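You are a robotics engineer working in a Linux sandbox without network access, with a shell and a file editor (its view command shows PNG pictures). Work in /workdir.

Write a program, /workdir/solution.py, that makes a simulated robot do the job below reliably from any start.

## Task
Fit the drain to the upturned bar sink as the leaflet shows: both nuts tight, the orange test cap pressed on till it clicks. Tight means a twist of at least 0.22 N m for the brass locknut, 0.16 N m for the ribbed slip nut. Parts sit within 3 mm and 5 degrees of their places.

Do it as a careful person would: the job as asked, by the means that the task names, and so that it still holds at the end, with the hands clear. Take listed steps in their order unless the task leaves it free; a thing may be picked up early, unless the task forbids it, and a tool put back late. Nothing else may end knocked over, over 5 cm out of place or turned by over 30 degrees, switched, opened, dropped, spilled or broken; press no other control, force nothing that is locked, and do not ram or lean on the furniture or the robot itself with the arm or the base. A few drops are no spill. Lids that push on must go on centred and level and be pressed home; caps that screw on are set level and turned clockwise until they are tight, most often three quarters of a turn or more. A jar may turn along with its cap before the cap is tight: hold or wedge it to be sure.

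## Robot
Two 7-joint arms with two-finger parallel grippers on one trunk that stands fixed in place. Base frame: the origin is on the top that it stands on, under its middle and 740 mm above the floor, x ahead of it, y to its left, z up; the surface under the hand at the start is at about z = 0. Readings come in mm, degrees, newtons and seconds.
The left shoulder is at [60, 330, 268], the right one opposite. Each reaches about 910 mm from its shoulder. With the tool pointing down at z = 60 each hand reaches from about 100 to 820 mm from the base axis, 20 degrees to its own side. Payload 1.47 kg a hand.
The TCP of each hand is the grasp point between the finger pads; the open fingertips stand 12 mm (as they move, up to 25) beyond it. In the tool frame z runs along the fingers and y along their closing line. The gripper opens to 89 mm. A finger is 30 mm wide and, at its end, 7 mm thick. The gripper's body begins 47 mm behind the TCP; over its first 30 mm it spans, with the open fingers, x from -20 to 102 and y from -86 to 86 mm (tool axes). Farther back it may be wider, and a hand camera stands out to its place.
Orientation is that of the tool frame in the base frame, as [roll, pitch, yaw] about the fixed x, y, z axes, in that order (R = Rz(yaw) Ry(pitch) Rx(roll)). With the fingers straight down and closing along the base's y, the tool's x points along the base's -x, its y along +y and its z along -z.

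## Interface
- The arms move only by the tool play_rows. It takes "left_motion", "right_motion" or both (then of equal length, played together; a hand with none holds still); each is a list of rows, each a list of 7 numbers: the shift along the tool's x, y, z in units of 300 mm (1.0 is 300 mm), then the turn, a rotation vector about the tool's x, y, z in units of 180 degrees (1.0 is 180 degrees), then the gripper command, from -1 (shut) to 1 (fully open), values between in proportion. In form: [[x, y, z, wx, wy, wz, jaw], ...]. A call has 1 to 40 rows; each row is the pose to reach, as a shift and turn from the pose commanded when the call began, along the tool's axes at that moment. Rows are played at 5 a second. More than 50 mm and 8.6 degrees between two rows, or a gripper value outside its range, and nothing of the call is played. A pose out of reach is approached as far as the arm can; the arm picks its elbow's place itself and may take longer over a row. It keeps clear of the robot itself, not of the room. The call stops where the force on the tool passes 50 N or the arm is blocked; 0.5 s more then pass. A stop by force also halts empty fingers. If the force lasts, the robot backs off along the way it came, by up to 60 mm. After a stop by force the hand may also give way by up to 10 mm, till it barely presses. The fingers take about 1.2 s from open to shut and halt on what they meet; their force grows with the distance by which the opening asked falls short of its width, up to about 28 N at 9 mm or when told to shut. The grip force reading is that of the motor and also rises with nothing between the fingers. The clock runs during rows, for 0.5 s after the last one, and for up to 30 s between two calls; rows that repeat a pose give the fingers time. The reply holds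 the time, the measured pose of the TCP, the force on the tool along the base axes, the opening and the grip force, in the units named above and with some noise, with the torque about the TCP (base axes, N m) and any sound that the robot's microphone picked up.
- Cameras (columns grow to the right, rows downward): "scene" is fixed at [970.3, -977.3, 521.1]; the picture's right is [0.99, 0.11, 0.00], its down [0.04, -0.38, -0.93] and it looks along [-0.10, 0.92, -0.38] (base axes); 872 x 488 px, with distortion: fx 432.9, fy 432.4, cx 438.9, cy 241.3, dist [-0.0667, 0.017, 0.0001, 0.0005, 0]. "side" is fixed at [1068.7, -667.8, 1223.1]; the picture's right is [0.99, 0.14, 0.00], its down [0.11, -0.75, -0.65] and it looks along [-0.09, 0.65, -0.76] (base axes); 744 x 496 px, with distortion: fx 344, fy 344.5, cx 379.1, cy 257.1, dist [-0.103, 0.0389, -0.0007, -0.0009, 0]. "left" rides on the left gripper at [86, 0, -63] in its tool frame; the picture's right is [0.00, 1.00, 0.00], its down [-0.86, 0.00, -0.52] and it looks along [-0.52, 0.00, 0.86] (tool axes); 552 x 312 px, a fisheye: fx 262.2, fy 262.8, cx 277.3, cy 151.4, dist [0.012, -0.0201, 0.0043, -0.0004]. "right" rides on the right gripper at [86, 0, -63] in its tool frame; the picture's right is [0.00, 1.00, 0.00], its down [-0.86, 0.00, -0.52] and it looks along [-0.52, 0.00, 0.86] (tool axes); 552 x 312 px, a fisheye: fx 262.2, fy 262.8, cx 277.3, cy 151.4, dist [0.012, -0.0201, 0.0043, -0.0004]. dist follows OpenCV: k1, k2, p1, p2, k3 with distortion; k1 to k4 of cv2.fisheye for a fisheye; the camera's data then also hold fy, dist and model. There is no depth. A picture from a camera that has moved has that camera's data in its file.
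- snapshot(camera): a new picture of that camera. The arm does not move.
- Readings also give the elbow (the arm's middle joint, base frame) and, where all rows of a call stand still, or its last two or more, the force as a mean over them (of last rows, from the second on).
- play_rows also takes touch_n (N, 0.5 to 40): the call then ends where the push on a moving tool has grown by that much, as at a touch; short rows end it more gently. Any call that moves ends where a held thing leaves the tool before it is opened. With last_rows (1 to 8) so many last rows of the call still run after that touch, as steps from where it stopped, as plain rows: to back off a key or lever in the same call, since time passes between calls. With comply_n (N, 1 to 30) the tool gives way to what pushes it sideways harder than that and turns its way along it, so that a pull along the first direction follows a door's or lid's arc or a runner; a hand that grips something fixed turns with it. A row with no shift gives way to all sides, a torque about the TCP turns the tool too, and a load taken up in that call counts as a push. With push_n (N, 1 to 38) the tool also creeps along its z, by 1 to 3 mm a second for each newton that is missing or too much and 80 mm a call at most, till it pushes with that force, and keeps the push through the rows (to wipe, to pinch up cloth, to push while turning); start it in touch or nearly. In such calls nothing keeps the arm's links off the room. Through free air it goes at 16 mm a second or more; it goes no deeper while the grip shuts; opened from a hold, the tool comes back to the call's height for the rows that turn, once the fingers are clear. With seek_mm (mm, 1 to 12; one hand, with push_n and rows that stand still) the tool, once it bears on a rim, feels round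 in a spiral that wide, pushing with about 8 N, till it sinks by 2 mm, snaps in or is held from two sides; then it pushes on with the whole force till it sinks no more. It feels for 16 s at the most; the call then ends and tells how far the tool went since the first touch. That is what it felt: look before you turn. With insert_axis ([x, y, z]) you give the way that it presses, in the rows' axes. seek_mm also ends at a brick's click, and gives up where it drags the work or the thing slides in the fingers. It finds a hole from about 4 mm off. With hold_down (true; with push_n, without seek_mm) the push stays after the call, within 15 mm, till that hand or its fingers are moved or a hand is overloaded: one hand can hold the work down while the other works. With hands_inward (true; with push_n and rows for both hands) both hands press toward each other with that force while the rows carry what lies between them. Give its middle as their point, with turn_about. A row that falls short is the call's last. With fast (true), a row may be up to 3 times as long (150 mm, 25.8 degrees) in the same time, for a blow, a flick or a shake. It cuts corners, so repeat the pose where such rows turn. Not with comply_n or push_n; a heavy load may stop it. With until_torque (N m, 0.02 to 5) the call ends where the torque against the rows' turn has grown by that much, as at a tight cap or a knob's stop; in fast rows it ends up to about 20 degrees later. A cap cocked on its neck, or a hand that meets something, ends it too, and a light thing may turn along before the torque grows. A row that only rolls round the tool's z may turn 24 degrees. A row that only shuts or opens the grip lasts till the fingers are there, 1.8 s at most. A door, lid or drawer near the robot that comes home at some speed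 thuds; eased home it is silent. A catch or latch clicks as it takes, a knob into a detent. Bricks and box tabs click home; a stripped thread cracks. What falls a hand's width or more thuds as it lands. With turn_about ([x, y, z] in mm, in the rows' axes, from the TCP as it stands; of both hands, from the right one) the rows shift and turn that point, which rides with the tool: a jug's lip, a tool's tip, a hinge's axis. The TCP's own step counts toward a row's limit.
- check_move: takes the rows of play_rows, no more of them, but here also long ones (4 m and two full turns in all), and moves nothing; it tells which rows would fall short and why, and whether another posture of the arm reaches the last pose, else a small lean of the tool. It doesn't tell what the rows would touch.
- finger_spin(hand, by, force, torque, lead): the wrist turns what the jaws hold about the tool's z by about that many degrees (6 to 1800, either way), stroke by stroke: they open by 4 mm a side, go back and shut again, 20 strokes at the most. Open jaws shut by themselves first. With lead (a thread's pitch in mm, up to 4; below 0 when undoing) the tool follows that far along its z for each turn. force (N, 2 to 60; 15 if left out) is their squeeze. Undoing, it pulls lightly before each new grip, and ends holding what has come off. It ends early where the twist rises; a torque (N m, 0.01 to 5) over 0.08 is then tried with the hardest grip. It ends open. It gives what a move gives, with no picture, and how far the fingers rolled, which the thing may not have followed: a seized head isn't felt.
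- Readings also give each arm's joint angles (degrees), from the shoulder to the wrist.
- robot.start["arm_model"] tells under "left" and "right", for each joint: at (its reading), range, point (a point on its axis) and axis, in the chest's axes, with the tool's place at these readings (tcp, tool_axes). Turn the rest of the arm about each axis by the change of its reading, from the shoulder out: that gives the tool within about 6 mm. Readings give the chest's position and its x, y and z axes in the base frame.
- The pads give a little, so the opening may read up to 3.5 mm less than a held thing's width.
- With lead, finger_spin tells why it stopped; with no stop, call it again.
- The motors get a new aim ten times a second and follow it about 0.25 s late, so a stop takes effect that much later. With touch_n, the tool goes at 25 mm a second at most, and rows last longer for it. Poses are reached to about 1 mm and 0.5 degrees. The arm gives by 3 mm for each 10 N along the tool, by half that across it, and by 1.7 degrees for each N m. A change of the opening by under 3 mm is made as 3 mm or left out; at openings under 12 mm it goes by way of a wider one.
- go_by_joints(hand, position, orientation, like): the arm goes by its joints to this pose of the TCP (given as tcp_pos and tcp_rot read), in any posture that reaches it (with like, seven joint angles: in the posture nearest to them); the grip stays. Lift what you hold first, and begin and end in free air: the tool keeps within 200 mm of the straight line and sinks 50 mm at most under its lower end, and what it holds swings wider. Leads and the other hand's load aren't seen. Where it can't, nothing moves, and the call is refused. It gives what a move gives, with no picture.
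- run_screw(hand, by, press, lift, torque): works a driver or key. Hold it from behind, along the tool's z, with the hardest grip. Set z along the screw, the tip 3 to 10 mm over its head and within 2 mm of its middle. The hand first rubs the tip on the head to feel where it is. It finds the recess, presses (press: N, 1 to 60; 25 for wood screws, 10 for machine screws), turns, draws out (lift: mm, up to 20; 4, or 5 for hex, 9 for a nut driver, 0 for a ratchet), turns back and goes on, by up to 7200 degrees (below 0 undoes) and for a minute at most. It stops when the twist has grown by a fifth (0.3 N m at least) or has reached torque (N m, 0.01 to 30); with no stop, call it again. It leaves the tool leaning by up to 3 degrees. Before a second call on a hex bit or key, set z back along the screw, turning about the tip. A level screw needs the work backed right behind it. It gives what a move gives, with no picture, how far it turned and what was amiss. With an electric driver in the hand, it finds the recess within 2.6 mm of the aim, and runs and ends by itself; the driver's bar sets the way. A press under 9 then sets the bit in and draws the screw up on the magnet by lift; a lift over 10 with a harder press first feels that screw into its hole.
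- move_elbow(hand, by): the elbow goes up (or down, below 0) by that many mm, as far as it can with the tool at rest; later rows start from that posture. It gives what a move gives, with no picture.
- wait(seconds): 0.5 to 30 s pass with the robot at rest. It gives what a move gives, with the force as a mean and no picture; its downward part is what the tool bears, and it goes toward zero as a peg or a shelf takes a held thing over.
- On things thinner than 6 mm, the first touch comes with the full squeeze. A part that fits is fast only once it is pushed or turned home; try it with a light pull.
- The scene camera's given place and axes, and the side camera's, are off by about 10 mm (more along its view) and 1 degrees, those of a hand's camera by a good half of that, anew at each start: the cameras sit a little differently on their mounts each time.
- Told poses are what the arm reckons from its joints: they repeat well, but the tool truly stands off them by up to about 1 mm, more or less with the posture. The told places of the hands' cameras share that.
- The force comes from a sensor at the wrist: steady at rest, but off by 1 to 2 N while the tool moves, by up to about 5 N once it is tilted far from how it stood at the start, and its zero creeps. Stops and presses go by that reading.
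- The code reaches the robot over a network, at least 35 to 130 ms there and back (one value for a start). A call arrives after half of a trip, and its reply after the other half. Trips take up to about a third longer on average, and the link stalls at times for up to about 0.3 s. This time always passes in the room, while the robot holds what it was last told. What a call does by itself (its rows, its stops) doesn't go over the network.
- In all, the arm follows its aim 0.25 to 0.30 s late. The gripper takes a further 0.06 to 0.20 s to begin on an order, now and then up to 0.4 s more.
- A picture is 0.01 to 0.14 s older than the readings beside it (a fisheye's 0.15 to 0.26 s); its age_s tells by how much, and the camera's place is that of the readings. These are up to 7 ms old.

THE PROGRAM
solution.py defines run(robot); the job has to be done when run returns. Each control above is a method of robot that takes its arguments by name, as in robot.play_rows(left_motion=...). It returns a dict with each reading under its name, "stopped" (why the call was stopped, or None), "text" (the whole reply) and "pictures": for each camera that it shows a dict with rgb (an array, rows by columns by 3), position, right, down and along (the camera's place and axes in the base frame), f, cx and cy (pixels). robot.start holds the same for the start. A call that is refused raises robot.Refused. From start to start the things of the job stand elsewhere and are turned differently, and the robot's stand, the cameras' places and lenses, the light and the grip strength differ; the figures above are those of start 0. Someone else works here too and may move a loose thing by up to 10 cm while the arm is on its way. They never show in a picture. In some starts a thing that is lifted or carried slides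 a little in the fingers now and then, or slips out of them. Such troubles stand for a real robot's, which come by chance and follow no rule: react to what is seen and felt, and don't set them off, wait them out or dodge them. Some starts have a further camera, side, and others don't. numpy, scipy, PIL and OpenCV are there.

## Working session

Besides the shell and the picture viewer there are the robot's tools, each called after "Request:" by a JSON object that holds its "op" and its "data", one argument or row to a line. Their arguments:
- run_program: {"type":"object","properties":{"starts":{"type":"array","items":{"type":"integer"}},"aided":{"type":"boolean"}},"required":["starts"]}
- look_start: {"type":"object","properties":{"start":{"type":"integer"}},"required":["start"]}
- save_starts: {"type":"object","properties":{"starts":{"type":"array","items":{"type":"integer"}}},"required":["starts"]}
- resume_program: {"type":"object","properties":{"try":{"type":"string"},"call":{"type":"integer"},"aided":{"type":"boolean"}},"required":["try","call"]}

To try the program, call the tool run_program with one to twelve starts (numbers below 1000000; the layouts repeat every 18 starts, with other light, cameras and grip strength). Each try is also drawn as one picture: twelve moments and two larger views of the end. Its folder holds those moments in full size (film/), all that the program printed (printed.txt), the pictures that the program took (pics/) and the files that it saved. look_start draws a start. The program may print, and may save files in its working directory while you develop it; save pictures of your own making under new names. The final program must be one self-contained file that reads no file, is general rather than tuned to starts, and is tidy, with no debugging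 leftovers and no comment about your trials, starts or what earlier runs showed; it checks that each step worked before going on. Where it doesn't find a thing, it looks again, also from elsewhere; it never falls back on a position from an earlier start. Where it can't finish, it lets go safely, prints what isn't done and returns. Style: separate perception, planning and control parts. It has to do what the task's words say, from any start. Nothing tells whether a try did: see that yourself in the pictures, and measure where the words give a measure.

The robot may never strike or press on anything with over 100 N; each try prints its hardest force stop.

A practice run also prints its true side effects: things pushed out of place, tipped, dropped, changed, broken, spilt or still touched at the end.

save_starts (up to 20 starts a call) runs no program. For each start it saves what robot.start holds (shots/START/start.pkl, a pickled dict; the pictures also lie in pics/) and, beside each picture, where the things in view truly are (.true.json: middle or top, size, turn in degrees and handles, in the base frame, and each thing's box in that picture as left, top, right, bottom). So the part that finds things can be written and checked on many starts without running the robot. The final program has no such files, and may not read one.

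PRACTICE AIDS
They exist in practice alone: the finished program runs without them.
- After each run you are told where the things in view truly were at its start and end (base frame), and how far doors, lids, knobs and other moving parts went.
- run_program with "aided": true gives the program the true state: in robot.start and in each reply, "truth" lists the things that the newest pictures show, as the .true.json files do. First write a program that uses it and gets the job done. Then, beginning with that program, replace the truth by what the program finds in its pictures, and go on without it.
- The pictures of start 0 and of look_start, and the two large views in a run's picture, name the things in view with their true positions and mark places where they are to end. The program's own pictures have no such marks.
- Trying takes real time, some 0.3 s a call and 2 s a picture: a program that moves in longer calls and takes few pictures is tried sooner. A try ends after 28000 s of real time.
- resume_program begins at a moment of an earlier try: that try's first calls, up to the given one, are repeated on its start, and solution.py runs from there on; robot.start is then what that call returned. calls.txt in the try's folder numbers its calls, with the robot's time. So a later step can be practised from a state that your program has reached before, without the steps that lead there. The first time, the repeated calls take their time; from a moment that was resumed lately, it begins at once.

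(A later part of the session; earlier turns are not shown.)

Request:
{"op": "resume_program", "data": {
  "try": "075_start200",
  "call": 107,
  "aided": true
}}

```text
start 200: the program ran to its end; ended at 155 s after 1 calls; force stops 0; side effects: none; picture: runs/076_start200/film.png
truly, at the start (base frame, mm): upturned bar sink middle [493.0, 123.0, 70.0], turned -21.0 degrees; rubber gasket middle [604.0, -173.0, 23.0], turned 96.0 degrees; friction ring middle [532.0, -251.0, 22.0], turned 96.0 degrees; tailpiece washer middle [373.0, 339.0, 6.0], turned 138.0 degrees; flanged tailpiece middle [350.0, 439.0, 38.0], turned -62.0 degrees; brass locknut middle [445.0, -190.0, 27.0], turned 96.0 degrees; ribbed slip nut middle [554.0, 548.0, 9.0], turned 114.0 degrees; test cap middle [634.0, 412.0, 10.0], turned 178.0 degrees; leaflet middle [197.0, 28.0, 133.0], turned 90.0 degrees; pipe board middle [490.0, 410.0, 15.0], turned 90.0 degrees; ring board middle [528.0, -216.0, 11.0], turned 96.0 degrees
truly, at the end (base frame, mm): upturned bar sink middle [493.0, 123.0, 70.0], turned -21.0 degrees; rubber gasket middle [604.0, -173.0, 23.0], turned 96.0 degrees; friction ring middle [532.0, -251.0, 22.0], turned 96.0 degrees; tailpiece washer middle [373.0, 339.0, 6.0], turned 138.0 degrees; flanged tailpiece middle [350.0, 439.0, 38.0], turned -62.0 degrees; brass locknut middle [445.0, -190.0, 27.0], turned 96.0 degrees; ribbed slip nut middle [554.0, 548.0, 9.0], turned 114.0 degrees; test cap middle [634.0, 412.0, 10.0], turned 178.0 degrees; ring board middle [528.0, -216.0, 11.0], turned 96.0 degrees; pipe board middle [490.0, 410.0, 15.0], turned 90.0 degrees
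{'right_tcp_pos': [628.4, -168.8, 46.9], 'right_tcp_rot': [-179.9, 0.0, 97.2], 'right_ft_force': [-0.3, -0.2, 0.2], 'right_width': 25.9, 'right_finger_force': 0.0, 'stopped': None}
{'name': 'upturned bar sink', 'centre': [493.0, 123.0, 70.0], 'size': [270.0, 270.0, 140.0], 'yaw': -21.0, 'tilt': 0, 'foot_top_z': [0.0, 140.0]}
{'name': 'rubber gasket', 'centre': [604.0, -173.0, 23.0], 'size': [60.0, 60.0, 4.0], 'yaw': 96.0, 'tilt': 0, 'foot_top_z': [21.0, 25.0]}
{'name': 'friction ring', 'centre': [532.0, -251.0, 22.0], 'size': [60.0, 60.0, 2.0], 'yaw': 96.0, 'tilt': 0, 'foot_top_z': [21.0, 23.0]}
{'name': 'tailpiece washer', 'centre': [373.0, 339.0, 6.0], 'size': [38.0, 38.0, 12.0], 'yaw': 138.0, 'tilt': 0, 'foot_top_z': [0.0, 13.0]}
{'name': 'flanged tailpiece', 'centre': [350.0, 439.0, 38.0], 'size': [38.0, 38.0, 75.0], 'yaw': -62.0, 'tilt': 0, 'foot_top_z': [0.0, 75.0]}
{'name': 'brass locknut', 'centre': [445.0, -190.0, 27.0], 'size': [62.0, 62.0, 11.0], 'yaw': 96.0, 'tilt': 0, 'foot_top_z': [21.0, 32.0]}
{'name': 'ribbed slip nut', 'centre': [554.0, 548.0, 9.0], 'size': [51.0, 51.0, 17.0], 'yaw': 114.0, 'tilt': 0, 'foot_top_z': [0.0, 17.0]}
{'name': 'test cap', 'centre': [634.0, 412.0, 10.0], 'size': [40.0, 40.0, 20.0], 'yaw': 178.0, 'tilt': 0, 'foot_top_z': [0.0, 20.0]}
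{'name': 'ring board', 'centre': [528.0, -216.0, 11.0], 'size': [170.0, 250.0, 21.0], 'yaw': 96.0, 'tilt': 0, 'foot_top_z': [0.0, 21.0]}
{'name': 'pipe board', 'centre': [490.0, 410.0, 15.0], 'size': [170.0, 190.0, 29.0], 'yaw': 90.0, 'tilt': 0, 'foot_top_z': [0.0, 29.0]}
```

```bash
cd /workdir && sed -n 1,168p src/j_fitter.py
```

```text
@dataclass
class Grasp:
    part: Part
    arm: Arm
    held: Pose    # the part in the tool frame
    origin: Pose  # where the part lay
    width: float
    failed_yaws: list = field(default_factory=list)


class Fitter:
    """The handwork: taking, placing, screwing down and pressing on."""
    MOST_TURNS, HARDEST_PRESS = 5.0, 44.0

    def __init__(self, mover, scout):
        self.mover, self.scout, self.cell = mover, scout, mover.cell
        self.grasp = None
        self.failed_grasps, self.placing_costs, self.last_seen = [], {}, {}
        self.tamp_angles = itertools.cycle((0, 0, 90, 45))

    def take(self, part, for_spigot=True):
        """Pick a part up, as a rule in such a way that it can go on the spigot."""
        cell, views, part = self.cell, [], self.as_it_lies(part)

        def surcharge(arm, option):
            return self.placing_cost(arm, part, cell.loose[part].within(option.poses[-1])) if for_spigot else 0.0

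        self.last_seen[part] = cell.loose[part].centre
        across = bearing(cell.bench.axes[:, 0]) if self.on_rails(part) else None
        arm = self.go_to_part(part, across, surcharge)
        for _ in range(6):
            self.scout.look_closer(arm, part, views)
            part = self.as_it_lies(part)
            across = rail_bearing(views[0], cell.loose[part]) - 90 if self.on_rails(part) else None
            option = self.nearby_grasp(arm, part, across, surcharge)
            if option is None:
                arm, views = self.go_to_part(part, across, surcharge), []
                continue
            was_near = np.linalg.norm(option.poses[1].centre - arm.tool.centre) < 8
            arm.grip(part.width + PRE_OPEN)
            arm.settle(option.poses[1])
            if was_near:
                return self.close_on(arm, part, option)
        raise Setback(f"the {part.name} is not seen in the same place twice")

    def on_rails(self, part):
        return part in RINGS and abs(part.shape.lowest(self.cell.loose[part]) - RAIL_TOP) < 5

    def lies_flat(self, part):
        return self.cell.loose[part].tilt < 8 and not self.on_rails(part)

    def as_it_lies(self, part):
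        """The part with the grip that suits it: flat on a top, the thin friction ring can be had only by its wall."""
        if part != FRICTION_RING:
            return part
        return FRICTION_RING_BY_WALL if self.lies_flat(part) else FRICTION_RING

    def placing_cost(self, arm, part, held):
        """How awkward it is for the arm to bring the part to the spigot, held like that; endless where it cannot."""
        if held.tilt < (180 - WASHER_LEAN if part is WASHER else 95):
            return np.inf
        key = arm.name, part, part.offset, round(bearing(held.axis[[0, 2]]) / 6)
        if key not in self.placing_costs:
            cost = self.mover.planner.least_cost(place_options(self.cell, part, held), [arm])
            self.placing_costs[key] = max(cost - 10, 0)
        return self.placing_costs[key]

    def can_place(self):
        return self.placing_cost(self.grasp.arm, self.grasp.part, self.grasp.held) < np.inf

    def go_to_part(self, part, across, surcharge):
        if part is TAILPIECE and self.cell.loose[part].tilt > 120:
            raise Setback(f"the {part.name} stands on its head")
        options = grasp_options(self.cell, part, across, self.failed_grasps)
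        arm = self.mover.start(options, self.mover.arms, surcharge=surcharge).arm
        arm.grip(part.width + PRE_OPEN)
        return arm

    def nearby_grasp(self, arm, part, across, surcharge):
        """The best grasp that a short straight move leads to, or None."""
        options, tool = grasp_options(self.cell, part, across, self.failed_grasps), arm.tool
        turns = [np.linalg.norm(turn_between(tool.axes, option.poses[1].axes)) for option in options]
        near = [Plan(option.cost + 0.8 * angle, arm, arm.posture, option) for option, angle in zip(options, turns)
                if angle < 35 and np.linalg.norm(np.cross(option.poses[1].centre - tool.centre, tool.axis)) < 45]
        clear = (plan for plan in sorted(near, key=lambda plan: plan.cost)
                 if self.mover.is_clear(arm, plan.option.poses[1:]))
        return next((plan.option for plan in surcharged(clear, surcharge)), None)

    def close_on(self, arm, part, option):
        """Go down round the part, grip it, lift it and see that it has come along."""
        pose, above, goal = self.cell.loose[part], arm.aim, option.poses[2]
        self.failed_grasps.append(goal)
        if arm.feel(goal.within(option.poses[1]).carried_by(above), step=3.0, force=4.0):
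            arm.move(arm.aim.drawn_back(0.5))
            if (goal.centre - arm.tool.centre) @ goal.axis > option.scope + 1.0:
                arm.move(above)
                raise Setback(f"a finger met something beside the {part.name}")
        if part.offset and self.lies_flat(part):
            arm.grip(part.width + 6)
            arm.feel(arm.aim.raised(-4.0), force=2.5)  # a thin ring needs the fingertips right down on the top
        held = pose.within(arm.tool)
        self.shut_on(arm, part)
        if part.offset and self.on_rails(part):
            held = self.take_deeper(arm, part, held)
        self.failed_grasps.pop()
        centred = Pose(vec(held.centre[0], -part.offset, held.centre[2]), held.axes)
        self.grasp = Grasp(part, arm, centred, held.carried_by(arm.tool), arm.opening)
        del self.cell.loose[part]
        on_stack = gap_xy(pose.centre, self.cell.sink.centre) < 12
        arm.move(arm.aim.raised(max(25, on_stack * (self.cell.stack_top() + 10 - part.shape.lowest(pose)))), step=8.0)
        self.mover.move_clear(arm, [arm.aim.drawn_back(50), arm.aim.raised(30)])
        self.check_held(self.mover.look(arm))

    @staticmethod
    def shut_on(arm, part):
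        arm.grip(0.0)
        if abs(arm.opening - part.width) > (6.0 if part.offset else 3.5):
            arm.grip(part.width + PRE_OPEN)
            arm.move(arm.aim.drawn_back(50))
            raise Setback(f"the fingers did not close on the {part.name}")

    def take_deeper(self, arm, part, held):
        """Draw a ring that is held by its wall aside till the inner finger clears the rail, and take it lower down."""
        height = arm.tool.centre[2]
        arm.shift(14.0 * arm.tool.axes[:, 1] + 0.5 * UP, step=4.0)
        arm.grip(part.width + 6)
        arm.feel(arm.aim.raised(-6.0))
        self.shut_on(arm, part)
        return held.carried_by(arm.tool).raised(height - arm.tool.centre[2]).within(arm.tool)

    def sweep(self, options, dip=0.0):
        """Set the shut fingers down, draw them along and lift them off; returns the arm and the way they went."""
        plan = self.mover.start(options, self.mover.arms)
        arm, (_, near, down, away) = plan.arm, plan.option.poses
        arm.grip(0.0)
        arm.settle(near)
        arm.feel(down.within(near).carried_by(arm.aim))
        arm.feel(Pose(at_height(away.centre, arm.aim.centre[2] - dip), away.axes), step=3.0, force=10.0)
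        arm.move(arm.aim.raised(60))
        return arm, unit(away.centre - down.centre)

    def drag_out(self, part):
        """Draw a part away from the bowl's wall with a corner of the shut fingers."""
        pose, (_, way) = self.cell.loose[part], self.sweep(drag_options(self.cell, part), dip=0.4)
        self.cell.loose[part] = Pose(pose.centre + DRAG * way, pose.axes)

    def shove(self, part):
        """Push a ring that lies off the middle on the spigot's top till it drops over it."""
        arm, _ = self.sweep(shove_options(self.cell, part))
        arm.grip(75.0)
        self.scout.inspect(self.mover.look(arm), part, part.rest)

    def check_grip(self):
        """Feel that the part is still between the fingers. One that has gone is looked for below the hand first."""
        grasp = self.grasp
        if grasp and grasp.arm.opening < max(grasp.width - 6, 0.4 * grasp.width):
            self.grasp, self.last_seen[grasp.part] = None, grasp.arm.tool.centre
            self.cell.let_go.add(grasp.part)
            raise Setback(f"the {grasp.part.name} is not in the hand")

    def check_held(self, view):
        """See how the part now sits between the fingers."""
        self.check_grip()
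        sighting = sight_held(self.grasp.part, view, self.grasp.held)
        if sighting.score > self.scout.HELD:
            self.grasp.held = sighting.pose.within(view.tool)
```

```bash
cd /workdir && sed -n 1,128p src/f_grasp.py; cat src/b_parts.py
```

```text
PRE_OPEN, PINCH_OPENING = 15.0, 40.0
TAMPS = ((44.0, 117.0), (50.0, 0.0))  # openings, and how low the spigot lets the fingertips go with each
STANDOFFS = (115.0, 50.0)
PALM = 47.0
STROKE_RESERVE = 30.0
DRAG, HANDOVER_GAP = 40.0, 70.0
WASHER_LEAN = 17.0  # with more, the fingers meet the spigot before the washer's collar is in it
SLANTS = ((50, 0), (58, 2), (42, 4), (68, 6), (80, 12), (90, 16), (100, 22), (115, 44), (130, 48))  # angle, cost
CAMERA_PLACE, CAMERA_AXIS = vec(86, 0, -63), unit(vec(-0.52, 0, 0.86))


def leaning(yaw, lean):
    """Tool orientation with the camera on the side `yaw`, and the fingers tipped towards that side by `lean`."""
    return pointing_down(yaw) @ turn((0, lean, 0))


def view_options(target, distance, yaw, lean, freedom=30):
    """Tool poses from which the hand's camera has the target in the middle, as near to the given view as may be."""
    options = []
    for turned, tipped, nearer in itertools.product(range(-freedom, freedom + 1, 15), (0, -12, 12, -24, 24), (0, 0.12)):
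        axes = leaning(yaw + turned, lean + tipped)
        tool = Pose(target - axes @ (CAMERA_PLACE + distance * (1 - nearer) * CAMERA_AXIS), axes)
        options.append(Option(0.3 * abs(turned) + 0.5 * abs(tipped) + 60 * nearer, [tool]))
    return options


def floor_under(part, pose):
    """Height that the fingertips may go down to beside a part; astride the rings' rails that is their board."""
    level = min(LEVELS, key=lambda height: abs(height - part.shape.lowest(pose)))
    return BOARD_TOP if level == RAIL_TOP and not part.offset else level


def grasp_pose(part, pose, axes, floor):
    """Tool pose that holds the part with this orientation, and how far the fingertips then reach past its band.

    Leaning fingers meet the floor with one corner; where that leaves too little hold, the part is taken nearer to it.
    """
    band, slope = pose.place(vec(0, 0, part.band)) + part.offset * axes[:, 1], axes[2, 0]
    corner = 15.0 * abs(slope) + (part.width / 2 + 7) * abs(axes[2, 1])
    room = band[2] - corner - floor - (0.6 if part.offset else 0.0 if part in RINGS else 1.5)
    lacking = (part.overlap[1] + 1.2) * -axes[2, 2] - room
    aside = np.clip(lacking / abs(slope), 0, 7) if abs(slope) > 0.15 and pose.tilt < 60 and not part.offset else 0.0
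    overlap = min(part.overlap[0], (room + aside * abs(slope)) / -axes[2, 2])
    return Pose(band - axes @ vec(-aside * np.sign(slope), 0, fingertip(part.width) - overlap), axes), overlap


def lying_orientations(pose):
    """Tool orientations that close across a lying tube, at several angles to its axis, each with what it costs."""
    side = unit(np.cross(UP, pose.axis))
    for (slant, cost), flip in itertools.product(SLANTS, (1, -1)):
        down = turn(side, -slant) @ -pose.axis
        yield np.column_stack([np.cross(flip * side, down), flip * side, down]), cost


def upright_orientations(cell, part, pose, across):
    """Tool orientations whose closing line is square to the part's axis, each with what it costs.

    `across` is the bearing at which the fingers had best close, if there is one.
    """
    if part.shape.flats:
        yaws = bearing(pose.axes[:, 0]) + 22.5 + np.arange(0, 360, 45)
    else:
        yaws = np.arange(0, 360, 15) + (bearing((cell.board or cell.bench).axes[:, 0]) if across is None else across)
    for yaw, lean in itertools.product(yaws, (0, 12, -12, 24, -24, 36, -36)):
        closing = unit(np.cross(-pose.axis, heading(yaw)))
        axes = np.column_stack([np.cross(closing, -pose.axis), closing, -pose.axis]) @ turn((0, lean, 0))
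        askew = 0.0 if across is None else abs(wrap(yaw - 90 - across, 180))
        if axes[2, 2] < -0.72 and askew < 28:
            yield axes, 0.9 * abs(lean) + 0.6 * askew + 40 * abs(closing[2])


def grasp_options(cell, part, across=None, failed=()):
    """Ways to take a loose part; those like the tool poses that have failed cost more.

    Where something is in the fingers' way, the tube is taken nearer to its flange.
    """
    shifts = (0, 15, 30) if part is TAILPIECE and cell.loose[part].tilt > 60 else (0,)
    pose, options = cell.loose[part], []
    lowest, pose = floor_under(part, pose), pose.turned_over() if pose.tilt > 120 else pose
    blocks = cell.part_blocks(but=part) + [cell.bowl(-10 if lowest == BOWL_TOP else 0)]
    if gap_xy(pose.centre, cell.sink.centre) > 12:
        blocks += [shape.bounds(at) for shape, at in cell.stack()]
    orientations = lying_orientations(pose) if pose.tilt > 60 else upright_orientations(cell, part, pose, across)
    for axes, cost in orientations:
        for shift, floor in itertools.product(shifts, sorted({lowest, max(lowest, BOARD_TOP)})):
            tool, overlap = grasp_pose(part, pose.drawn_back(shift), axes, floor)
            poses = [tool.drawn_back(distance) for distance in STANDOFFS] + [tool]
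            near = blocks + (cell.board_blocks() if floor < BOARD_TOP else [])
            gap = min(hand_gap(at, part.width + PRE_OPEN, near) for at in (poses[1], tool.drawn_back(25), tool))
            repeats = sum((axes[:, 1] @ other.axes[:, 1]) ** 4
                          for other in failed if gap_xy(other.centre, tool.centre) < 25)
            if overlap >= part.overlap[1] and gap > 1.5:
                drawbacks = max(15 - gap, 0) + 15 * (floor > lowest) + 1.2 * shift + 40 * repeats
                options.append(Option(cost + drawbacks, poses, overlap - part.overlap[1]))
                break
    return options


def drag_options(cell, part):
    """Ways to draw a part away from the bowl with a corner of the shut fingers: above, near, down and away."""
    pose, blocks, options = cell.loose[part], [cell.bowl(), *cell.part_blocks(but=part)], []
    local = cell.sink.local(pose.centre)[:2]
    if not 0 < np.abs(local).max() - BOWL_HALF < 70 or pose.centre[2] > 50:
        return []
    out = cell.sink.axes[:, :2] @ (np.sign(local) * (np.abs(local) == np.abs(local).max()))
    slack = max(part.shape.profile[:, 0].min() - 5, 0) if pose.tilt < 60 else 0.0
    for askew, lean in itertools.product((0, 20, -20, 40, -40), (-20, -28, 40, 48)):
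        axes = leaning(bearing(out) + askew + 180 * (lean > 0), lean)
        down = Pose(at_height(pose.centre, -3) - axes @ vec(-15 * np.sign(lean), 0, fingertip(0)), axes)
        near, away = down.raised(2 * pose.centre[2] + 12), Pose(down.centre + (DRAG + slack) * out, axes)
        gap = min(hand_gap(at, 0.0, blocks) for at in (near, down, away))
        if gap > 1.5:
            options.append(Option(0.2 * abs(askew) + max(15 - gap, 0), [near.drawn_back(130), near, down, away]))
    return options


def shove_options(cell, part):
    """Ways to push a ring on the spigot's top to the middle with the shut fingers: above, near, down and across."""
    ring, options = cell.fitted[part].centre, []
    way, height = unit(at_height(cell.sink.centre - ring, 0)), SPIGOT_TOP + 1.2 + fingertip(0)
    for angle in (0, 180, 25, -25, 155, -155):
        axes = pointing_down(bearing(way) + angle)
        down, across = (Pose(at_height(point, height), axes) for point in (ring - 4 * way, cell.sink.centre + 10 * way))
        options.append(Option(0.4 * abs(wrap(angle, 180)), [down.raised(70), down.raised(15), down, across]))
    return options



# ----------------------------------------------------------------------------------------------------------------------
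# Models: solids, poses, and the measures of the parts
# ----------------------------------------------------------------------------------------------------------------------

class Shape:
    """A solid of revolution. The profile (radius, height) runs anticlockwise; `flats` makes the outside a polygon."""
    CELL = 0.2

    def __init__(self, profile, flats=0):
        self.profile, self.flats = np.array(profile, float), flats
        self.radius = self.profile[:, 0].max()
        self.low, self.high = self.profile[:, 1].min(), self.profile[:, 1].max()
        along = unit(np.roll(self.profile, -1, axis=0) - self.profile)
        self.normals = np.column_stack([along[:, 1], -along[:, 0]])
        rows, columns = int((self.high - self.low) / self.CELL) + 3, int(self.radius / self.CELL) + 3
        self.section = np.zeros((rows, columns), np.uint8)
        cv2.fillPoly(self.section, [np.round((self.profile - (0, self.low)) / self.CELL + (0, 1)).astype(np.int32)], 1)
        self.section = ndimage.binary_erosion(self.section)

    def contains(self, points):
        column = np.hypot(points[..., 0], points[..., 1]) / self.CELL + 0.5
        row = (points[..., 2] - self.low) / self.CELL + 1.5
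        rows, columns = self.section.shape
        return self.section[np.clip(row, 0, rows - 1).astype(int), np.minimum(column, columns - 1).astype(int)]

    def hides(self, points, eye):
        """Whether the solid stands between each point and the eye, all in its own frame."""
        ray = unit(eye - points)
        middle = vec(0, 0, (self.low + self.high) / 2)
        reach = np.hypot(self.radius, (self.high - self.low) / 2)
        depths = np.sum((middle - points) * ray, axis=1)[:, None] + np.arange(-reach, reach, 0.9)
        return np.any(self.contains(points[:, None] + ray[:, None] * depths[..., None]) & (depths > 0.6), axis=1)

    def lowest(self, pose):
        radii, heights = self.profile.T
        return pose.centre[2] + np.min(heights * pose.axis[2] - radii * np.hypot(*pose.axis[:2]))

    def bounds(self, pose):
        half = vec(self.radius, self.radius, (self.high - self.low) / 2)
        return Block(pose.place(vec(0, 0, (self.high + self.low) / 2)), half, pose.axes, cylinder=True)

    def ring(self, radius, height, angles):
        """Points round the axis and the level directions that the surface faces there."""
        facing = angles
        if self.flats and radius == self.radius:
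            pitch = 2 * np.pi / self.flats
            facing = (np.floor(angles / pitch) + 0.5) * pitch
            radius = radius / np.cos(angles - facing)
        points = np.column_stack([radius * np.cos(angles), radius * np.sin(angles), np.full(len(angles), height)])
        return points, np.column_stack([np.cos(facing), np.sin(facing), np.zeros(len(angles))])

    def depth_in(self, pose, blocks):
        """How deep the solid would reach into the blocks."""
        rims = np.vstack([self.ring(radius, height, np.radians(np.arange(0, 360, 15)))[0]
                          for radius, height in self.profile])
        return max(0.0, *(-block.distance(pose.place(rims)).min() for block in blocks))

    def edges(self, eye):
        """Edges seen from the eye: points, tangents, and the outward direction where they end the silhouette."""
        found = []
        angles = np.radians(np.arange(3.75, 360, 7.5))
        for i, (radius, height) in enumerate(self.profile):
            if radius > 0:
                points, out = self.ring(radius, height, angles)
                before, after = (out * n[0] + UP * n[1] for n in self.normals[[i - 1, i]])
                seen = [np.sum((eye - points) * n, axis=1) > 0 for n in (before, after)]
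                outward = (before + after) * (seen[0] != seen[1])[:, None]
                found.append([a[seen[0] | seen[1]] for a in (points, np.cross(UP, out), outward)])
            next_radius, next_height = self.profile[(i + 1) % len(self.profile)]
            distance = np.hypot(eye[0], eye[1])
            if not self.flats and radius == next_radius and next_height - height > 4 and distance > 1.2 * radius:
                grazing = np.arctan2(eye[1], eye[0]) + np.arccos(radius / distance) * vec(-1, 1)
                for level in np.arange(height + 1.5, next_height - 1, 2.0):
                    points, out = self.ring(radius, level, grazing)
                    found.append([points, np.tile(UP, (2, 1)), out])
        points, tangents, outward = (np.vstack(column) for column in zip(*found))
        seen = ~self.hides(points, eye)
        return points[seen], tangents[seen], outward[seen]

    def surface(self, eye):
        """Points spread over the outer faces that the eye sees."""
        found = []
        angles = np.radians(np.arange(7.5, 360, 15))
        for a, b, normal in zip(self.profile, np.roll(self.profile, -1, axis=0), self.normals):
            count = int(np.linalg.norm(b - a) / 8) + 1
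            if normal[0] > -0.5 and np.linalg.norm(b - a) > 1.9:
                for t in (np.arange(count) + 0.5) / count:
                    points, out = self.ring(*(a + (b - a) * t), angles)
                    found.append(points[np.sum(unit(eye - points) * (out * normal[0] + UP * normal[1]), axis=1) > 0.3])
        points = np.vstack(found)
        return points[~self.hides(points, eye)]


@dataclass
class Pose:
    """Where a part is: its middle, and its axes as columns (the third points up once it is fitted)."""
    centre: np.ndarray
    axes: np.ndarray = field(default_factory=lambda: np.eye(3))

    @property
    def axis(self):
        return self.axes[:, 2]

    @property
    def tilt(self):
        return float(np.degrees(np.arccos(np.clip(self.axis[2], -1, 1))))

    def place(self, points):
        return points @ self.axes.T + self.centre

    def local(self, points):
        return (points - self.centre) @ self.axes

    def nudged(self, change, axes=np.eye(3)):
        """Shifted by the first three numbers and turned by the last three (degrees), both along the given axes."""
        return Pose(self.centre + axes @ change[:3], turn(axes @ change[3:6]) @ self.axes)

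    def raised(self, height):
        return Pose(self.centre + height * UP, self.axes)

    def drawn_back(self, distance):
        return Pose(self.centre - distance * self.axis, self.axes)

    def reversed(self):
        """Turned end for end about the upright."""
        return Pose(self.centre, turn(UP, 180) @ self.axes)

    def turned_over(self):
        return Pose(self.centre, self.axes * vec(1, -1, -1))

    def tilted_to(self, tilt):
        return Pose(self.centre, turn(heading(bearing(self.axis) + 90), tilt - self.tilt) @ self.axes)

    def within(self, frame):
        return Pose(frame.local(self.centre), frame.axes.T @ self.axes)

    def carried_by(self, frame):
        return Pose(frame.place(self.centre), frame.axes @ self.axes)

    def carrier(self, pose):
        """The frame that carries this pose to the given one."""
        return Pose(np.zeros(3)).within(self).carried_by(pose)


class Assembly:
    """Shapes that move as one, each with its pose in the assembly's frame."""

    def __init__(self, members):
        self.members = members

    def edges(self, eye):
        found = []
        for shape, pose in self.members:
            points, tangents, outward = shape.edges(pose.local(eye))
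            points = pose.place(points)
            hidden = [other.hides(at.local(points), at.local(eye)) for other, at in self.members if other is not shape]
            seen = ~np.any([np.zeros(len(points)), *hidden], axis=0)
            found.append((points[seen], tangents[seen] @ pose.axes.T, outward[seen] @ pose.axes.T))
        return tuple(np.vstack(column) for column in zip(*found))


@dataclass
class Block:
    """An obstacle: a box, or an upright cylinder in that box, whose faces are pushed out by `radius`."""
    centre: np.ndarray
    half: np.ndarray
    axes: np.ndarray = field(default_factory=lambda: np.eye(3))
    radius: float = 0.0
    cylinder: bool = False

    @staticmethod
    def capsule(a, b, radius):
        a, b = np.asarray(a, float), np.asarray(b, float)
        return Block((a + b) / 2, vec(0, 0, np.linalg.norm(b - a) / 2), frame_on(unit(b - a)), radius)

    def distance(self, points):
        local = np.abs((points - self.centre) @ self.axes)
        if self.cylinder:
            local[..., :2] = np.linalg.norm(local[..., :2], axis=-1, keepdims=True) * vec(1, 0)
        d = local - self.half
        return np.linalg.norm(np.maximum(d, 0.0), axis=-1) + np.minimum(d.max(axis=-1), 0.0) - self.radius

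    def hides(self, points, eye):
        """Whether the line from the eye to each point passes through the block's bounding box."""
        start, rays, half = (eye - self.centre) @ self.axes, (points - eye) @ self.axes + 1e-9, self.half + self.radius
        near, far = (-np.sign(rays) * half - start) / rays, (np.sign(rays) * half - start) / rays
        return np.maximum(near.max(axis=-1), 0.0) < np.minimum(far.min(axis=-1), 1.0)


class Sheet:
    """A flat convex polygon, its corners anticlockwise from above, with points spread along its border."""

    def __init__(self, corners, spacing):
        corners = np.array(corners, float)
        sides = list(zip(corners, np.roll(corners, -1, axis=0)))
        shares = [(np.arange(n) + 0.5) / n for n in (int(np.linalg.norm(b - a) / spacing) + 1 for a, b in sides)]
        self.points = np.vstack([a + (b - a) * t[:, None] for (a, b), t in zip(sides, shares)])
        self.tangents = np.vstack([np.tile(unit(b - a), (len(t), 1)) for (a, b), t in zip(sides, shares)])
        self.outward = np.cross(self.tangents, unit(np.cross(corners[1] - corners[0], corners[2] - corners[1])))

    def edges(self, eye):
        return self.points, self.tangents, self.outward


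def fingertip(opening):
    """How far the fingertips stand beyond the TCP: they swing on 55 mm links."""
    return np.sqrt(55.0 ** 2 - (opening / 2 - 9.0) ** 2) - 30.0


def finger_balls(opening):
    """Centres (tool frame) and radii of spheres that fill the fingers and their links."""
    tip, balls = fingertip(opening), []
    for side, x in itertools.product((-1, 1), (-11, -4, 4, 11)):
        balls += [(x, side * (opening / 2 + r), tip - back, r)
                  for back, r in ((3.5, 3.5), (9, 4), (15, 4.5), (22, 5), (30, 6), (40, 7))]
        balls += [(x / 2, side * (opening / 2 + out), tip - back, 12) for out, back in ((14, 50), (20, 64))]
    balls = np.array(balls)
    return balls[:, :3], balls[:, 3]


def ring_shape(inner, outer, height, flats=0):
    return Shape([(inner, -height / 2), (outer, -height / 2), (outer, height / 2), (inner, height / 2)], flats)


@dataclass(eq=False)
class Part:
    name: str
    colour: str
    shape: Shape
    width: float          # across the fingers
    overlap: tuple        # how far the fingertips reach past the band: wanted, and at least
    release: tuple        # heights of its middle between which it may be let go on the spigot
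    rest: float           # height of its middle once it has been let go there
    seat: float           # height of its middle once it is fitted
    band: float = 0.0     # where the pads hold it, above its middle
    offset: float = 0.0   # of the fingers from its axis, where it is taken by its wall
    flat: tuple = (0, 180)  # tilts at which it lies on a flat top
    play: float = 0.75    # how far off the middle it still goes on

    def __eq__(self, other):
        return isinstance(other, Part) and self.name == other.name

    def __hash__(self):
        return hash(self.name)

    def flattened(self, pose):
        """The nearest pose in which it can lie on a flat top."""
        return pose.tilted_to(min(self.flat, key=lambda tilt: abs(tilt - pose.tilt)))


@dataclass
class Thread:
    """How a nut is screwed down."""
    twist: float    # N m that it is tightened to; well over what the job asks, since the reading is noisy
    enough: float   # N m that will do where the fingers slip or the sink turns along before that
    lean: float     # of the tool, to keep the palm off what stands above the nut
    overlap: float  # how far the fingertips reach past the nut's middle
    strokes: tuple  # degrees that one stroke may turn, the best first
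    pace: float     # degrees a row
    pitch: float = 2.15


LEAFLET_HALF, LEAFLET_HEIGHT, LEAFLET_BACK, LEAFLET_FRONT = 210.0, 265.0, -53.0, 96.0
LEAFLET = Sheet([(LEAFLET_FRONT, -LEAFLET_HALF, 0), (LEAFLET_FRONT, LEAFLET_HALF, 0),
                 (LEAFLET_BACK, LEAFLET_HALF, LEAFLET_HEIGHT), (LEAFLET_BACK, -LEAFLET_HALF, LEAFLET_HEIGHT)], 14)
BENCH_DEPTH, BENCH_WIDTH = 795.0, 1215.0
BENCH = Sheet([(0, 0, 0), (-BENCH_DEPTH, 0, 0), (-BENCH_DEPTH, -BENCH_WIDTH, 0), (0, -BENCH_WIDTH, 0)], 30)
SINK_RIM = Sheet([(135, -120, 2), (135, 120, 2), (120, 135, 2), (-120, 135, 2), (-135, 120, 2), (-135, -120, 2),
                  (-120, -135, 2), (120, -135, 2)], 22)
SPIGOT = Shape([(15.15, -43.7), (22.9, -40), (22.9, -24.3), (19.2, -20.3),
                (19.2, -11.9), (19.65, -11.9), (19.65, 0), (15.15, 0)])
SPIGOT_TOP, BOWL_TOP, BOWL_HALF, RIM_HALF = 140.0, 100.0, 115.0, 135.0

GASKET = Part(
    "rubber gasket", "black", ring_shape(23.6, 29.8, 4),
    width=11, overlap=(6.0, -1.0), release=(139, 152), rest=102, seat=102, offset=24.2, play=1.4)
FRICTION_RING = Part(
    "friction ring", "red", ring_shape(23.5, 29.8, 2),
    width=60, overlap=(7.0, -1.0), release=(111, 124), rest=105, seat=105)
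FRICTION_RING_BY_WALL = replace(FRICTION_RING, width=11, overlap=(6.0, -1.0), release=(139, 152), offset=24.2, play=1.4)
LOCKNUT = Part(
    "locknut", "brass", ring_shape(23.05, 28.5, 10.8, flats=8),
    width=57, overlap=(6.5, 0.0), release=(117, 124), rest=120.5, seat=111.5)
WASHER = Part(
    "tailpiece washer", "white",
    Shape([(10.8, -6.25), (12.3, -6.25), (13.7, -4.6), (13.7, -1.2), (19, -1.2),
           (19, 1.2), (13.7, 1.2), (13.7, 4.6), (12.3, 6.25), (10.8, 6.25)]),
    width=38, overlap=(2.7, 0.5), release=(139, 145), rest=141.25, seat=141.25, play=1.2)
TAILPIECE = Part(
    "tailpiece", "brass",
    Shape([(14.5, -37.5), (18.9, -37.5), (18.9, -36.5), (15.75, -36.5), (15.75, 37.5), (14.5, 37.5)]),
    width=32, overlap=(14.0, -2.0), release=(177.5, 182.5), rest=180, seat=180, band=20, flat=(0, 92.4, 180), play=1.4)
SLIP_NUT = Part(
    "slip nut", "white",
    Shape([(22.2, -9.1), (23.7, -9.1), (23.7, 8.5), (16.45, 8.5), (16.45, 5.6), (22.2, 5.6)]),
    width=50, overlap=(5.5, -1.0), release=(150, 200), rest=149, seat=140)
CAP = Part(
    "test cap", "orange",
    Shape([(16.5, -9.7), (19.75, -9.7), (19.75, 8.3), (18, 10.3), (0, 10.3), (0, 7.5), (16.5, 7.5)]),
    width=39, overlap=(6.0, -2.0), release=(210, 217), rest=213, seat=212)
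PARTS = [GASKET, FRICTION_RING, LOCKNUT, WASHER, TAILPIECE, SLIP_NUT, CAP]
THREADS = {LOCKNUT: Thread(twist=0.42, enough=0.28, lean=0, overlap=3.0, strokes=(270, 180, 90), pace=18),
           SLIP_NUT: Thread(twist=0.34, enough=0.215, lean=-38, overlap=8.0, strokes=(120, 90, 60), pace=6)}
RINGS, CUPS = PARTS[:3], PARTS[5:]  # a cup is open at one end, and has to be the right way up

RAIL_TOP, BOARD_TOP = 21.0, 9.0
LEVELS = (0.0, BOARD_TOP, RAIL_TOP, BOWL_TOP)
BOARD_HALF, PEGS, PEG_HALF = vec(85, 95, BOARD_TOP), (vec(-40, -48, 0), vec(40, 48, 0)), vec(15, 15, 29)
BOARD = Sheet([BOARD_HALF * (x, y, 1) for x, y in ((1, -1), (1, 1), (-1, 1), (-1, -1))], 10)
```

Request:
{"op": "resume_program", "data": {
  "try": "075_start200",
  "call": 109,
  "aided": true
}}

```text
start 200: the program ran to its end; ended at 158 s after 1 calls; force stops 0; side effects: drain gasket is still touched; picture: runs/077_start200/film.png
truly, at the start (base frame, mm): upturned bar sink middle [493.0, 123.0, 70.0], turned -21.0 degrees; rubber gasket middle [604.0, -173.0, 23.0], turned 96.0 degrees; friction ring middle [532.0, -251.0, 22.0], turned 96.0 degrees; tailpiece washer middle [373.0, 339.0, 6.0], turned 138.0 degrees; flanged tailpiece middle [350.0, 439.0, 38.0], turned -62.0 degrees; brass locknut middle [445.0, -190.0, 27.0], turned 96.0 degrees; ribbed slip nut middle [554.0, 548.0, 9.0], turned 114.0 degrees; test cap middle [634.0, 412.0, 10.0], turned 178.0 degrees; leaflet middle [197.0, 28.0, 133.0], turned 90.0 degrees; pipe board middle [490.0, 410.0, 15.0], turned 90.0 degrees; ring board middle [528.0, -216.0, 11.0], turned 96.0 degrees
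truly, at the end (base frame, mm): upturned bar sink middle [493.0, 123.0, 70.0], turned -21.0 degrees; rubber gasket middle [618.0, -170.0, 24.0], turned 94.0 degrees; friction ring middle [532.0, -251.0, 22.0], turned 96.0 degrees; tailpiece washer middle [373.0, 339.0, 6.0], turned 138.0 degrees; flanged tailpiece middle [350.0, 439.0, 38.0], turned -62.0 degrees; brass locknut middle [445.0, -190.0, 27.0], turned 96.0 degrees; ribbed slip nut middle [554.0, 548.0, 9.0], turned 114.0 degrees; test cap middle [634.0, 412.0, 10.0], turned 178.0 degrees; ring board middle [528.0, -216.0, 11.0], turned 96.0 degrees; pipe board middle [490.0, 410.0, 15.0], turned 90.0 degrees
{'right_tcp_pos': [642.3, -167.6, 48.1], 'right_tcp_rot': [-179.9, 0.0, 96.7], 'right_ft_force': [-0.4, 0.0, 0.0], 'right_width': 11.1, 'right_finger_force': 28.0, 'stopped': None}
{'name': 'upturned bar sink', 'centre': [493.0, 123.0, 70.0], 'size': [270.0, 270.0, 140.0], 'yaw': -21.0, 'tilt': 0, 'foot_top_z': [0.0, 140.0]}
{'name': 'rubber gasket', 'centre': [618.0, -170.0, 24.0], 'size': [60.0, 60.0, 4.0], 'yaw': 94.0, 'tilt': 0, 'foot_top_z': [22.0, 26.0]}
{'name': 'friction ring', 'centre': [532.0, -251.0, 22.0], 'size': [60.0, 60.0, 2.0], 'yaw': 96.0, 'tilt': 0, 'foot_top_z': [21.0, 23.0]}
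{'name': 'tailpiece washer', 'centre': [373.0, 339.0, 6.0], 'size': [38.0, 38.0, 12.0], 'yaw': 138.0, 'tilt': 0, 'foot_top_z': [0.0, 13.0]}
{'name': 'flanged tailpiece', 'centre': [350.0, 439.0, 38.0], 'size': [38.0, 38.0, 75.0], 'yaw': -62.0, 'tilt': 0, 'foot_top_z': [0.0, 75.0]}
{'name': 'brass locknut', 'centre': [445.0, -190.0, 27.0], 'size': [62.0, 62.0, 11.0], 'yaw': 96.0, 'tilt': 0, 'foot_top_z': [21.0, 32.0]}
{'name': 'ribbed slip nut', 'centre': [554.0, 548.0, 9.0], 'size': [51.0, 51.0, 17.0], 'yaw': 114.0, 'tilt': 0, 'foot_top_z': [0.0, 17.0]}
{'name': 'test cap', 'centre': [634.0, 412.0, 10.0], 'size': [40.0, 40.0, 20.0], 'yaw': 178.0, 'tilt': 0, 'foot_top_z': [0.0, 20.0]}
{'name': 'ring board', 'centre': [528.0, -216.0, 11.0], 'size': [170.0, 250.0, 21.0], 'yaw': 96.0, 'tilt': 0, 'foot_top_z': [0.0, 21.0]}
{'name': 'pipe board', 'centre': [490.0, 410.0, 15.0], 'size': [170.0, 190.0, 29.0], 'yaw': 90.0, 'tilt': 0, 'foot_top_z': [0.0, 29.0]}
```

Request:
{"op": "resume_program", "data": {
  "try": "075_start200",
  "call": 111,
  "aided": true
}}

```text
start 200: the program ran to its end; ended at 161 s after 1 calls; force stops 0; side effects: none; picture: runs/078_start200/film.png
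truly, at the start (base frame, mm): upturned bar sink middle [493.0, 123.0, 70.0], turned -21.0 degrees; rubber gasket middle [604.0, -173.0, 23.0], turned 96.0 degrees; friction ring middle [532.0, -251.0, 22.0], turned 96.0 degrees; tailpiece washer middle [373.0, 339.0, 6.0], turned 138.0 degrees; flanged tailpiece middle [350.0, 439.0, 38.0], turned -62.0 degrees; brass locknut middle [445.0, -190.0, 27.0], turned 96.0 degrees; ribbed slip nut middle [554.0, 548.0, 9.0], turned 114.0 degrees; test cap middle [634.0, 412.0, 10.0], turned 178.0 degrees; leaflet middle [197.0, 28.0, 133.0], turned 90.0 degrees; pipe board middle [490.0, 410.0, 15.0], turned 90.0 degrees; ring board middle [528.0, -216.0, 11.0], turned 96.0 degrees
truly, at the end (base frame, mm): upturned bar sink middle [493.0, 123.0, 70.0], turned -21.0 degrees; rubber gasket middle [618.0, -171.0, 23.0], turned 94.0 degrees; friction ring middle [532.0, -251.0, 22.0], turned 96.0 degrees; tailpiece washer middle [373.0, 339.0, 6.0], turned 138.0 degrees; flanged tailpiece middle [350.0, 439.0, 38.0], turned -62.0 degrees; brass locknut middle [445.0, -190.0, 27.0], turned 96.0 degrees; ribbed slip nut middle [554.0, 548.0, 9.0], turned 114.0 degrees; test cap middle [634.0, 412.0, 10.0], turned 178.0 degrees; ring board middle [528.0, -216.0, 11.0], turned 96.0 degrees; pipe board middle [490.0, 410.0, 15.0], turned 90.0 degrees
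{'right_tcp_pos': [642.3, -167.6, 41.8], 'right_tcp_rot': [-179.9, 0.0, 96.7], 'right_ft_force': [-0.3, -0.2, 0.2], 'right_width': 17.3, 'right_finger_force': 0.0, 'stopped': None}
{'name': 'upturned bar sink', 'centre': [493.0, 123.0, 70.0], 'size': [270.0, 270.0, 140.0], 'yaw': -21.0, 'tilt': 0, 'foot_top_z': [0.0, 140.0]}
{'name': 'rubber gasket', 'centre': [618.0, -171.0, 23.0], 'size': [60.0, 60.0, 4.0], 'yaw': 94.0, 'tilt': 0, 'foot_top_z': [21.0, 25.0]}
{'name': 'friction ring', 'centre': [532.0, -251.0, 22.0], 'size': [60.0, 60.0, 2.0], 'yaw': 96.0, 'tilt': 0, 'foot_top_z': [21.0, 23.0]}
{'name': 'tailpiece washer', 'centre': [373.0, 339.0, 6.0], 'size': [38.0, 38.0, 12.0], 'yaw': 138.0, 'tilt': 0, 'foot_top_z': [0.0, 13.0]}
{'name': 'flanged tailpiece', 'centre': [350.0, 439.0, 38.0], 'size': [38.0, 38.0, 75.0], 'yaw': -62.0, 'tilt': 0, 'foot_top_z': [0.0, 75.0]}
{'name': 'brass locknut', 'centre': [445.0, -190.0, 27.0], 'size': [62.0, 62.0, 11.0], 'yaw': 96.0, 'tilt': 0, 'foot_top_z': [21.0, 32.0]}
{'name': 'ribbed slip nut', 'centre': [554.0, 548.0, 9.0], 'size': [51.0, 51.0, 17.0], 'yaw': 114.0, 'tilt': 0, 'foot_top_z': [0.0, 17.0]}
{'name': 'test cap', 'centre': [634.0, 412.0, 10.0], 'size': [40.0, 40.0, 20.0], 'yaw': 178.0, 'tilt': 0, 'foot_top_z': [0.0, 20.0]}
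{'name': 'ring board', 'centre': [528.0, -216.0, 11.0], 'size': [170.0, 250.0, 21.0], 'yaw': 96.0, 'tilt': 0, 'foot_top_z': [0.0, 21.0]}
{'name': 'pipe board', 'centre': [490.0, 410.0, 15.0], 'size': [170.0, 190.0, 29.0], 'yaw': 90.0, 'tilt': 0, 'foot_top_z': [0.0, 29.0]}
```

Request:
{"op": "resume_program", "data": {
  "try": "075_start200",
  "call": 112,
  "aided": true
}}

```text
start 200: the program ran to its end; ended at 162 s after 1 calls; force stops 0; side effects: drain gasket is still touched; picture: runs/079_start200/film.png
truly, at the start (base frame, mm): upturned bar sink middle [493.0, 123.0, 70.0], turned -21.0 degrees; rubber gasket middle [604.0, -173.0, 23.0], turned 96.0 degrees; friction ring middle [532.0, -251.0, 22.0], turned 96.0 degrees; tailpiece washer middle [373.0, 339.0, 6.0], turned 138.0 degrees; flanged tailpiece middle [350.0, 439.0, 38.0], turned -62.0 degrees; brass locknut middle [445.0, -190.0, 27.0], turned 96.0 degrees; ribbed slip nut middle [554.0, 548.0, 9.0], turned 114.0 degrees; test cap middle [634.0, 412.0, 10.0], turned 178.0 degrees; leaflet middle [197.0, 28.0, 133.0], turned 90.0 degrees; pipe board middle [490.0, 410.0, 15.0], turned 90.0 degrees; ring board middle [528.0, -216.0, 11.0], turned 96.0 degrees
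truly, at the end (base frame, mm): upturned bar sink middle [493.0, 123.0, 70.0], turned -21.0 degrees; rubber gasket middle [618.0, -170.0, 24.0], turned 95.0 degrees; friction ring middle [536.0, -255.0, 18.0], turned 104.0 degrees; tailpiece washer middle [373.0, 339.0, 6.0], turned 138.0 degrees; flanged tailpiece middle [350.0, 439.0, 38.0], turned -62.0 degrees; brass locknut middle [433.0, -194.0, 27.0], turned 96.0 degrees; ribbed slip nut middle [554.0, 548.0, 9.0], turned 114.0 degrees; test cap middle [634.0, 412.0, 10.0], turned 178.0 degrees; ring board middle [501.0, -227.0, 11.0], turned 94.0 degrees; pipe board middle [490.0, 410.0, 15.0], turned 90.0 degrees
{'right_tcp_pos': [642.2, -167.5, 41.4], 'right_tcp_rot': [-179.9, -0.1, 96.9], 'right_ft_force': [-0.4, -0.1, 0.0], 'right_width': 11.1, 'right_finger_force': 27.5, 'stopped': None}
{'name': 'upturned bar sink', 'centre': [493.0, 123.0, 70.0], 'size': [270.0, 270.0, 140.0], 'yaw': -21.0, 'tilt': 0, 'foot_top_z': [0.0, 140.0]}
{'name': 'rubber gasket', 'centre': [618.0, -170.0, 24.0], 'size': [60.0, 60.0, 4.0], 'yaw': 95.0, 'tilt': 3, 'foot_top_z': [20.0, 28.0]}
{'name': 'friction ring', 'centre': [536.0, -255.0, 18.0], 'size': [60.0, 60.0, 2.0], 'yaw': 104.0, 'tilt': 15, 'foot_top_z': [7.0, 28.0]}
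{'name': 'tailpiece washer', 'centre': [373.0, 339.0, 6.0], 'size': [38.0, 38.0, 12.0], 'yaw': 138.0, 'tilt': 0, 'foot_top_z': [0.0, 13.0]}
{'name': 'flanged tailpiece', 'centre': [350.0, 439.0, 38.0], 'size': [38.0, 38.0, 75.0], 'yaw': -62.0, 'tilt': 0, 'foot_top_z': [0.0, 75.0]}
{'name': 'brass locknut', 'centre': [433.0, -194.0, 27.0], 'size': [62.0, 62.0, 11.0], 'yaw': 96.0, 'tilt': 0, 'foot_top_z': [21.0, 32.0]}
{'name': 'ribbed slip nut', 'centre': [554.0, 548.0, 9.0], 'size': [51.0, 51.0, 17.0], 'yaw': 114.0, 'tilt': 0, 'foot_top_z': [0.0, 17.0]}
{'name': 'test cap', 'centre': [634.0, 412.0, 10.0], 'size': [40.0, 40.0, 20.0], 'yaw': 178.0, 'tilt': 0, 'foot_top_z': [0.0, 20.0]}
{'name': 'ring board', 'centre': [501.0, -227.0, 11.0], 'size': [170.0, 250.0, 21.0], 'yaw': 94.0, 'tilt': 0, 'foot_top_z': [0.0, 21.0]}
{'name': 'pipe board', 'centre': [490.0, 410.0, 15.0], 'size': [170.0, 190.0, 29.0], 'yaw': 90.0, 'tilt': 0, 'foot_top_z': [0.0, 29.0]}
```

Request:
{"op": "resume_program", "data": {
  "try": "075_start200",
  "call": 160,
  "aided": true
}}

```text
start 200: the program ran to its end; ended at 223 s after 1 calls; force stops 0; side effects: drain friction is still touched; picture: runs/080_start200/film.png
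truly, at the start (base frame, mm): upturned bar sink middle [493.0, 123.0, 70.0], turned -21.0 degrees; rubber gasket middle [604.0, -173.0, 23.0], turned 96.0 degrees; friction ring middle [532.0, -251.0, 22.0], turned 96.0 degrees; tailpiece washer middle [373.0, 339.0, 6.0], turned 138.0 degrees; flanged tailpiece middle [350.0, 439.0, 38.0], turned -62.0 degrees; brass locknut middle [445.0, -190.0, 27.0], turned 96.0 degrees; ribbed slip nut middle [554.0, 548.0, 9.0], turned 114.0 degrees; test cap middle [634.0, 412.0, 10.0], turned 178.0 degrees; leaflet middle [197.0, 28.0, 133.0], turned 90.0 degrees; pipe board middle [490.0, 410.0, 15.0], turned 90.0 degrees; ring board middle [528.0, -216.0, 11.0], turned 96.0 degrees
truly, at the end (base frame, mm): upturned bar sink middle [493.0, 123.0, 70.0], turned -21.0 degrees; rubber gasket middle [494.0, 123.0, 102.0], turned -6.0 degrees; friction ring middle [567.0, -259.0, 10.0], turned 105.0 degrees; tailpiece washer middle [373.0, 339.0, 6.0], turned 138.0 degrees; flanged tailpiece middle [350.0, 439.0, 38.0], turned -62.0 degrees; brass locknut middle [433.0, -194.0, 27.0], turned 95.0 degrees; ribbed slip nut middle [554.0, 548.0, 9.0], turned 114.0 degrees; test cap middle [634.0, 412.0, 10.0], turned 178.0 degrees; ring board middle [501.0, -227.0, 11.0], turned 94.0 degrees; pipe board middle [490.0, 410.0, 15.0], turned 90.0 degrees; leaflet middle [197.0, 29.0, 133.0], turned 90.0 degrees
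{'right_tcp_pos': [544.9, -247.2, 35.2], 'right_tcp_rot': [-179.8, 0.0, -120.2], 'right_ft_force': [-0.1, -0.3, 2.7], 'right_width': 0.0, 'right_finger_force': 21.6, 'stopped': None}
{'name': 'upturned bar sink', 'centre': [493.0, 123.0, 70.0], 'size': [270.0, 270.0, 140.0], 'yaw': -21.0, 'tilt': 0, 'foot_top_z': [0.0, 140.0]}
{'name': 'rubber gasket', 'centre': [494.0, 123.0, 102.0], 'size': [60.0, 60.0, 4.0], 'yaw': -6.0, 'tilt': 0, 'foot_top_z': [100.0, 104.0]}
{'name': 'friction ring', 'centre': [567.0, -259.0, 10.0], 'size': [60.0, 60.0, 2.0], 'yaw': 105.0, 'tilt': 0, 'foot_top_z': [9.0, 11.0]}
{'name': 'tailpiece washer', 'centre': [373.0, 339.0, 6.0], 'size': [38.0, 38.0, 12.0], 'yaw': 138.0, 'tilt': 0, 'foot_top_z': [0.0, 13.0]}
{'name': 'flanged tailpiece', 'centre': [350.0, 439.0, 38.0], 'size': [38.0, 38.0, 75.0], 'yaw': -62.0, 'tilt': 0, 'foot_top_z': [0.0, 75.0]}
{'name': 'brass locknut', 'centre': [433.0, -194.0, 27.0], 'size': [62.0, 62.0, 11.0], 'yaw': 95.0, 'tilt': 0, 'foot_top_z': [21.0, 32.0]}
{'name': 'ribbed slip nut', 'centre': [554.0, 548.0, 9.0], 'size': [51.0, 51.0, 17.0], 'yaw': 114.0, 'tilt': 0, 'foot_top_z': [0.0, 17.0]}
{'name': 'test cap', 'centre': [634.0, 412.0, 10.0], 'size': [40.0, 40.0, 20.0], 'yaw': 178.0, 'tilt': 0, 'foot_top_z': [0.0, 20.0]}
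{'name': 'ring board', 'centre': [501.0, -227.0, 11.0], 'size': [170.0, 250.0, 21.0], 'yaw': 94.0, 'tilt': 0, 'foot_top_z': [0.0, 21.0]}
{'name': 'pipe board', 'centre': [490.0, 410.0, 15.0], 'size': [170.0, 190.0, 29.0], 'yaw': 90.0, 'tilt': 0, 'foot_top_z': [0.0, 29.0]}
{'name': 'leaflet', 'centre': [197.0, 29.0, 133.0], 'size': [420.0, 193.0, 265.0], 'yaw': 90.0, 'tilt': 0, 'foot_top_z': [0.0, 265.0]}
```

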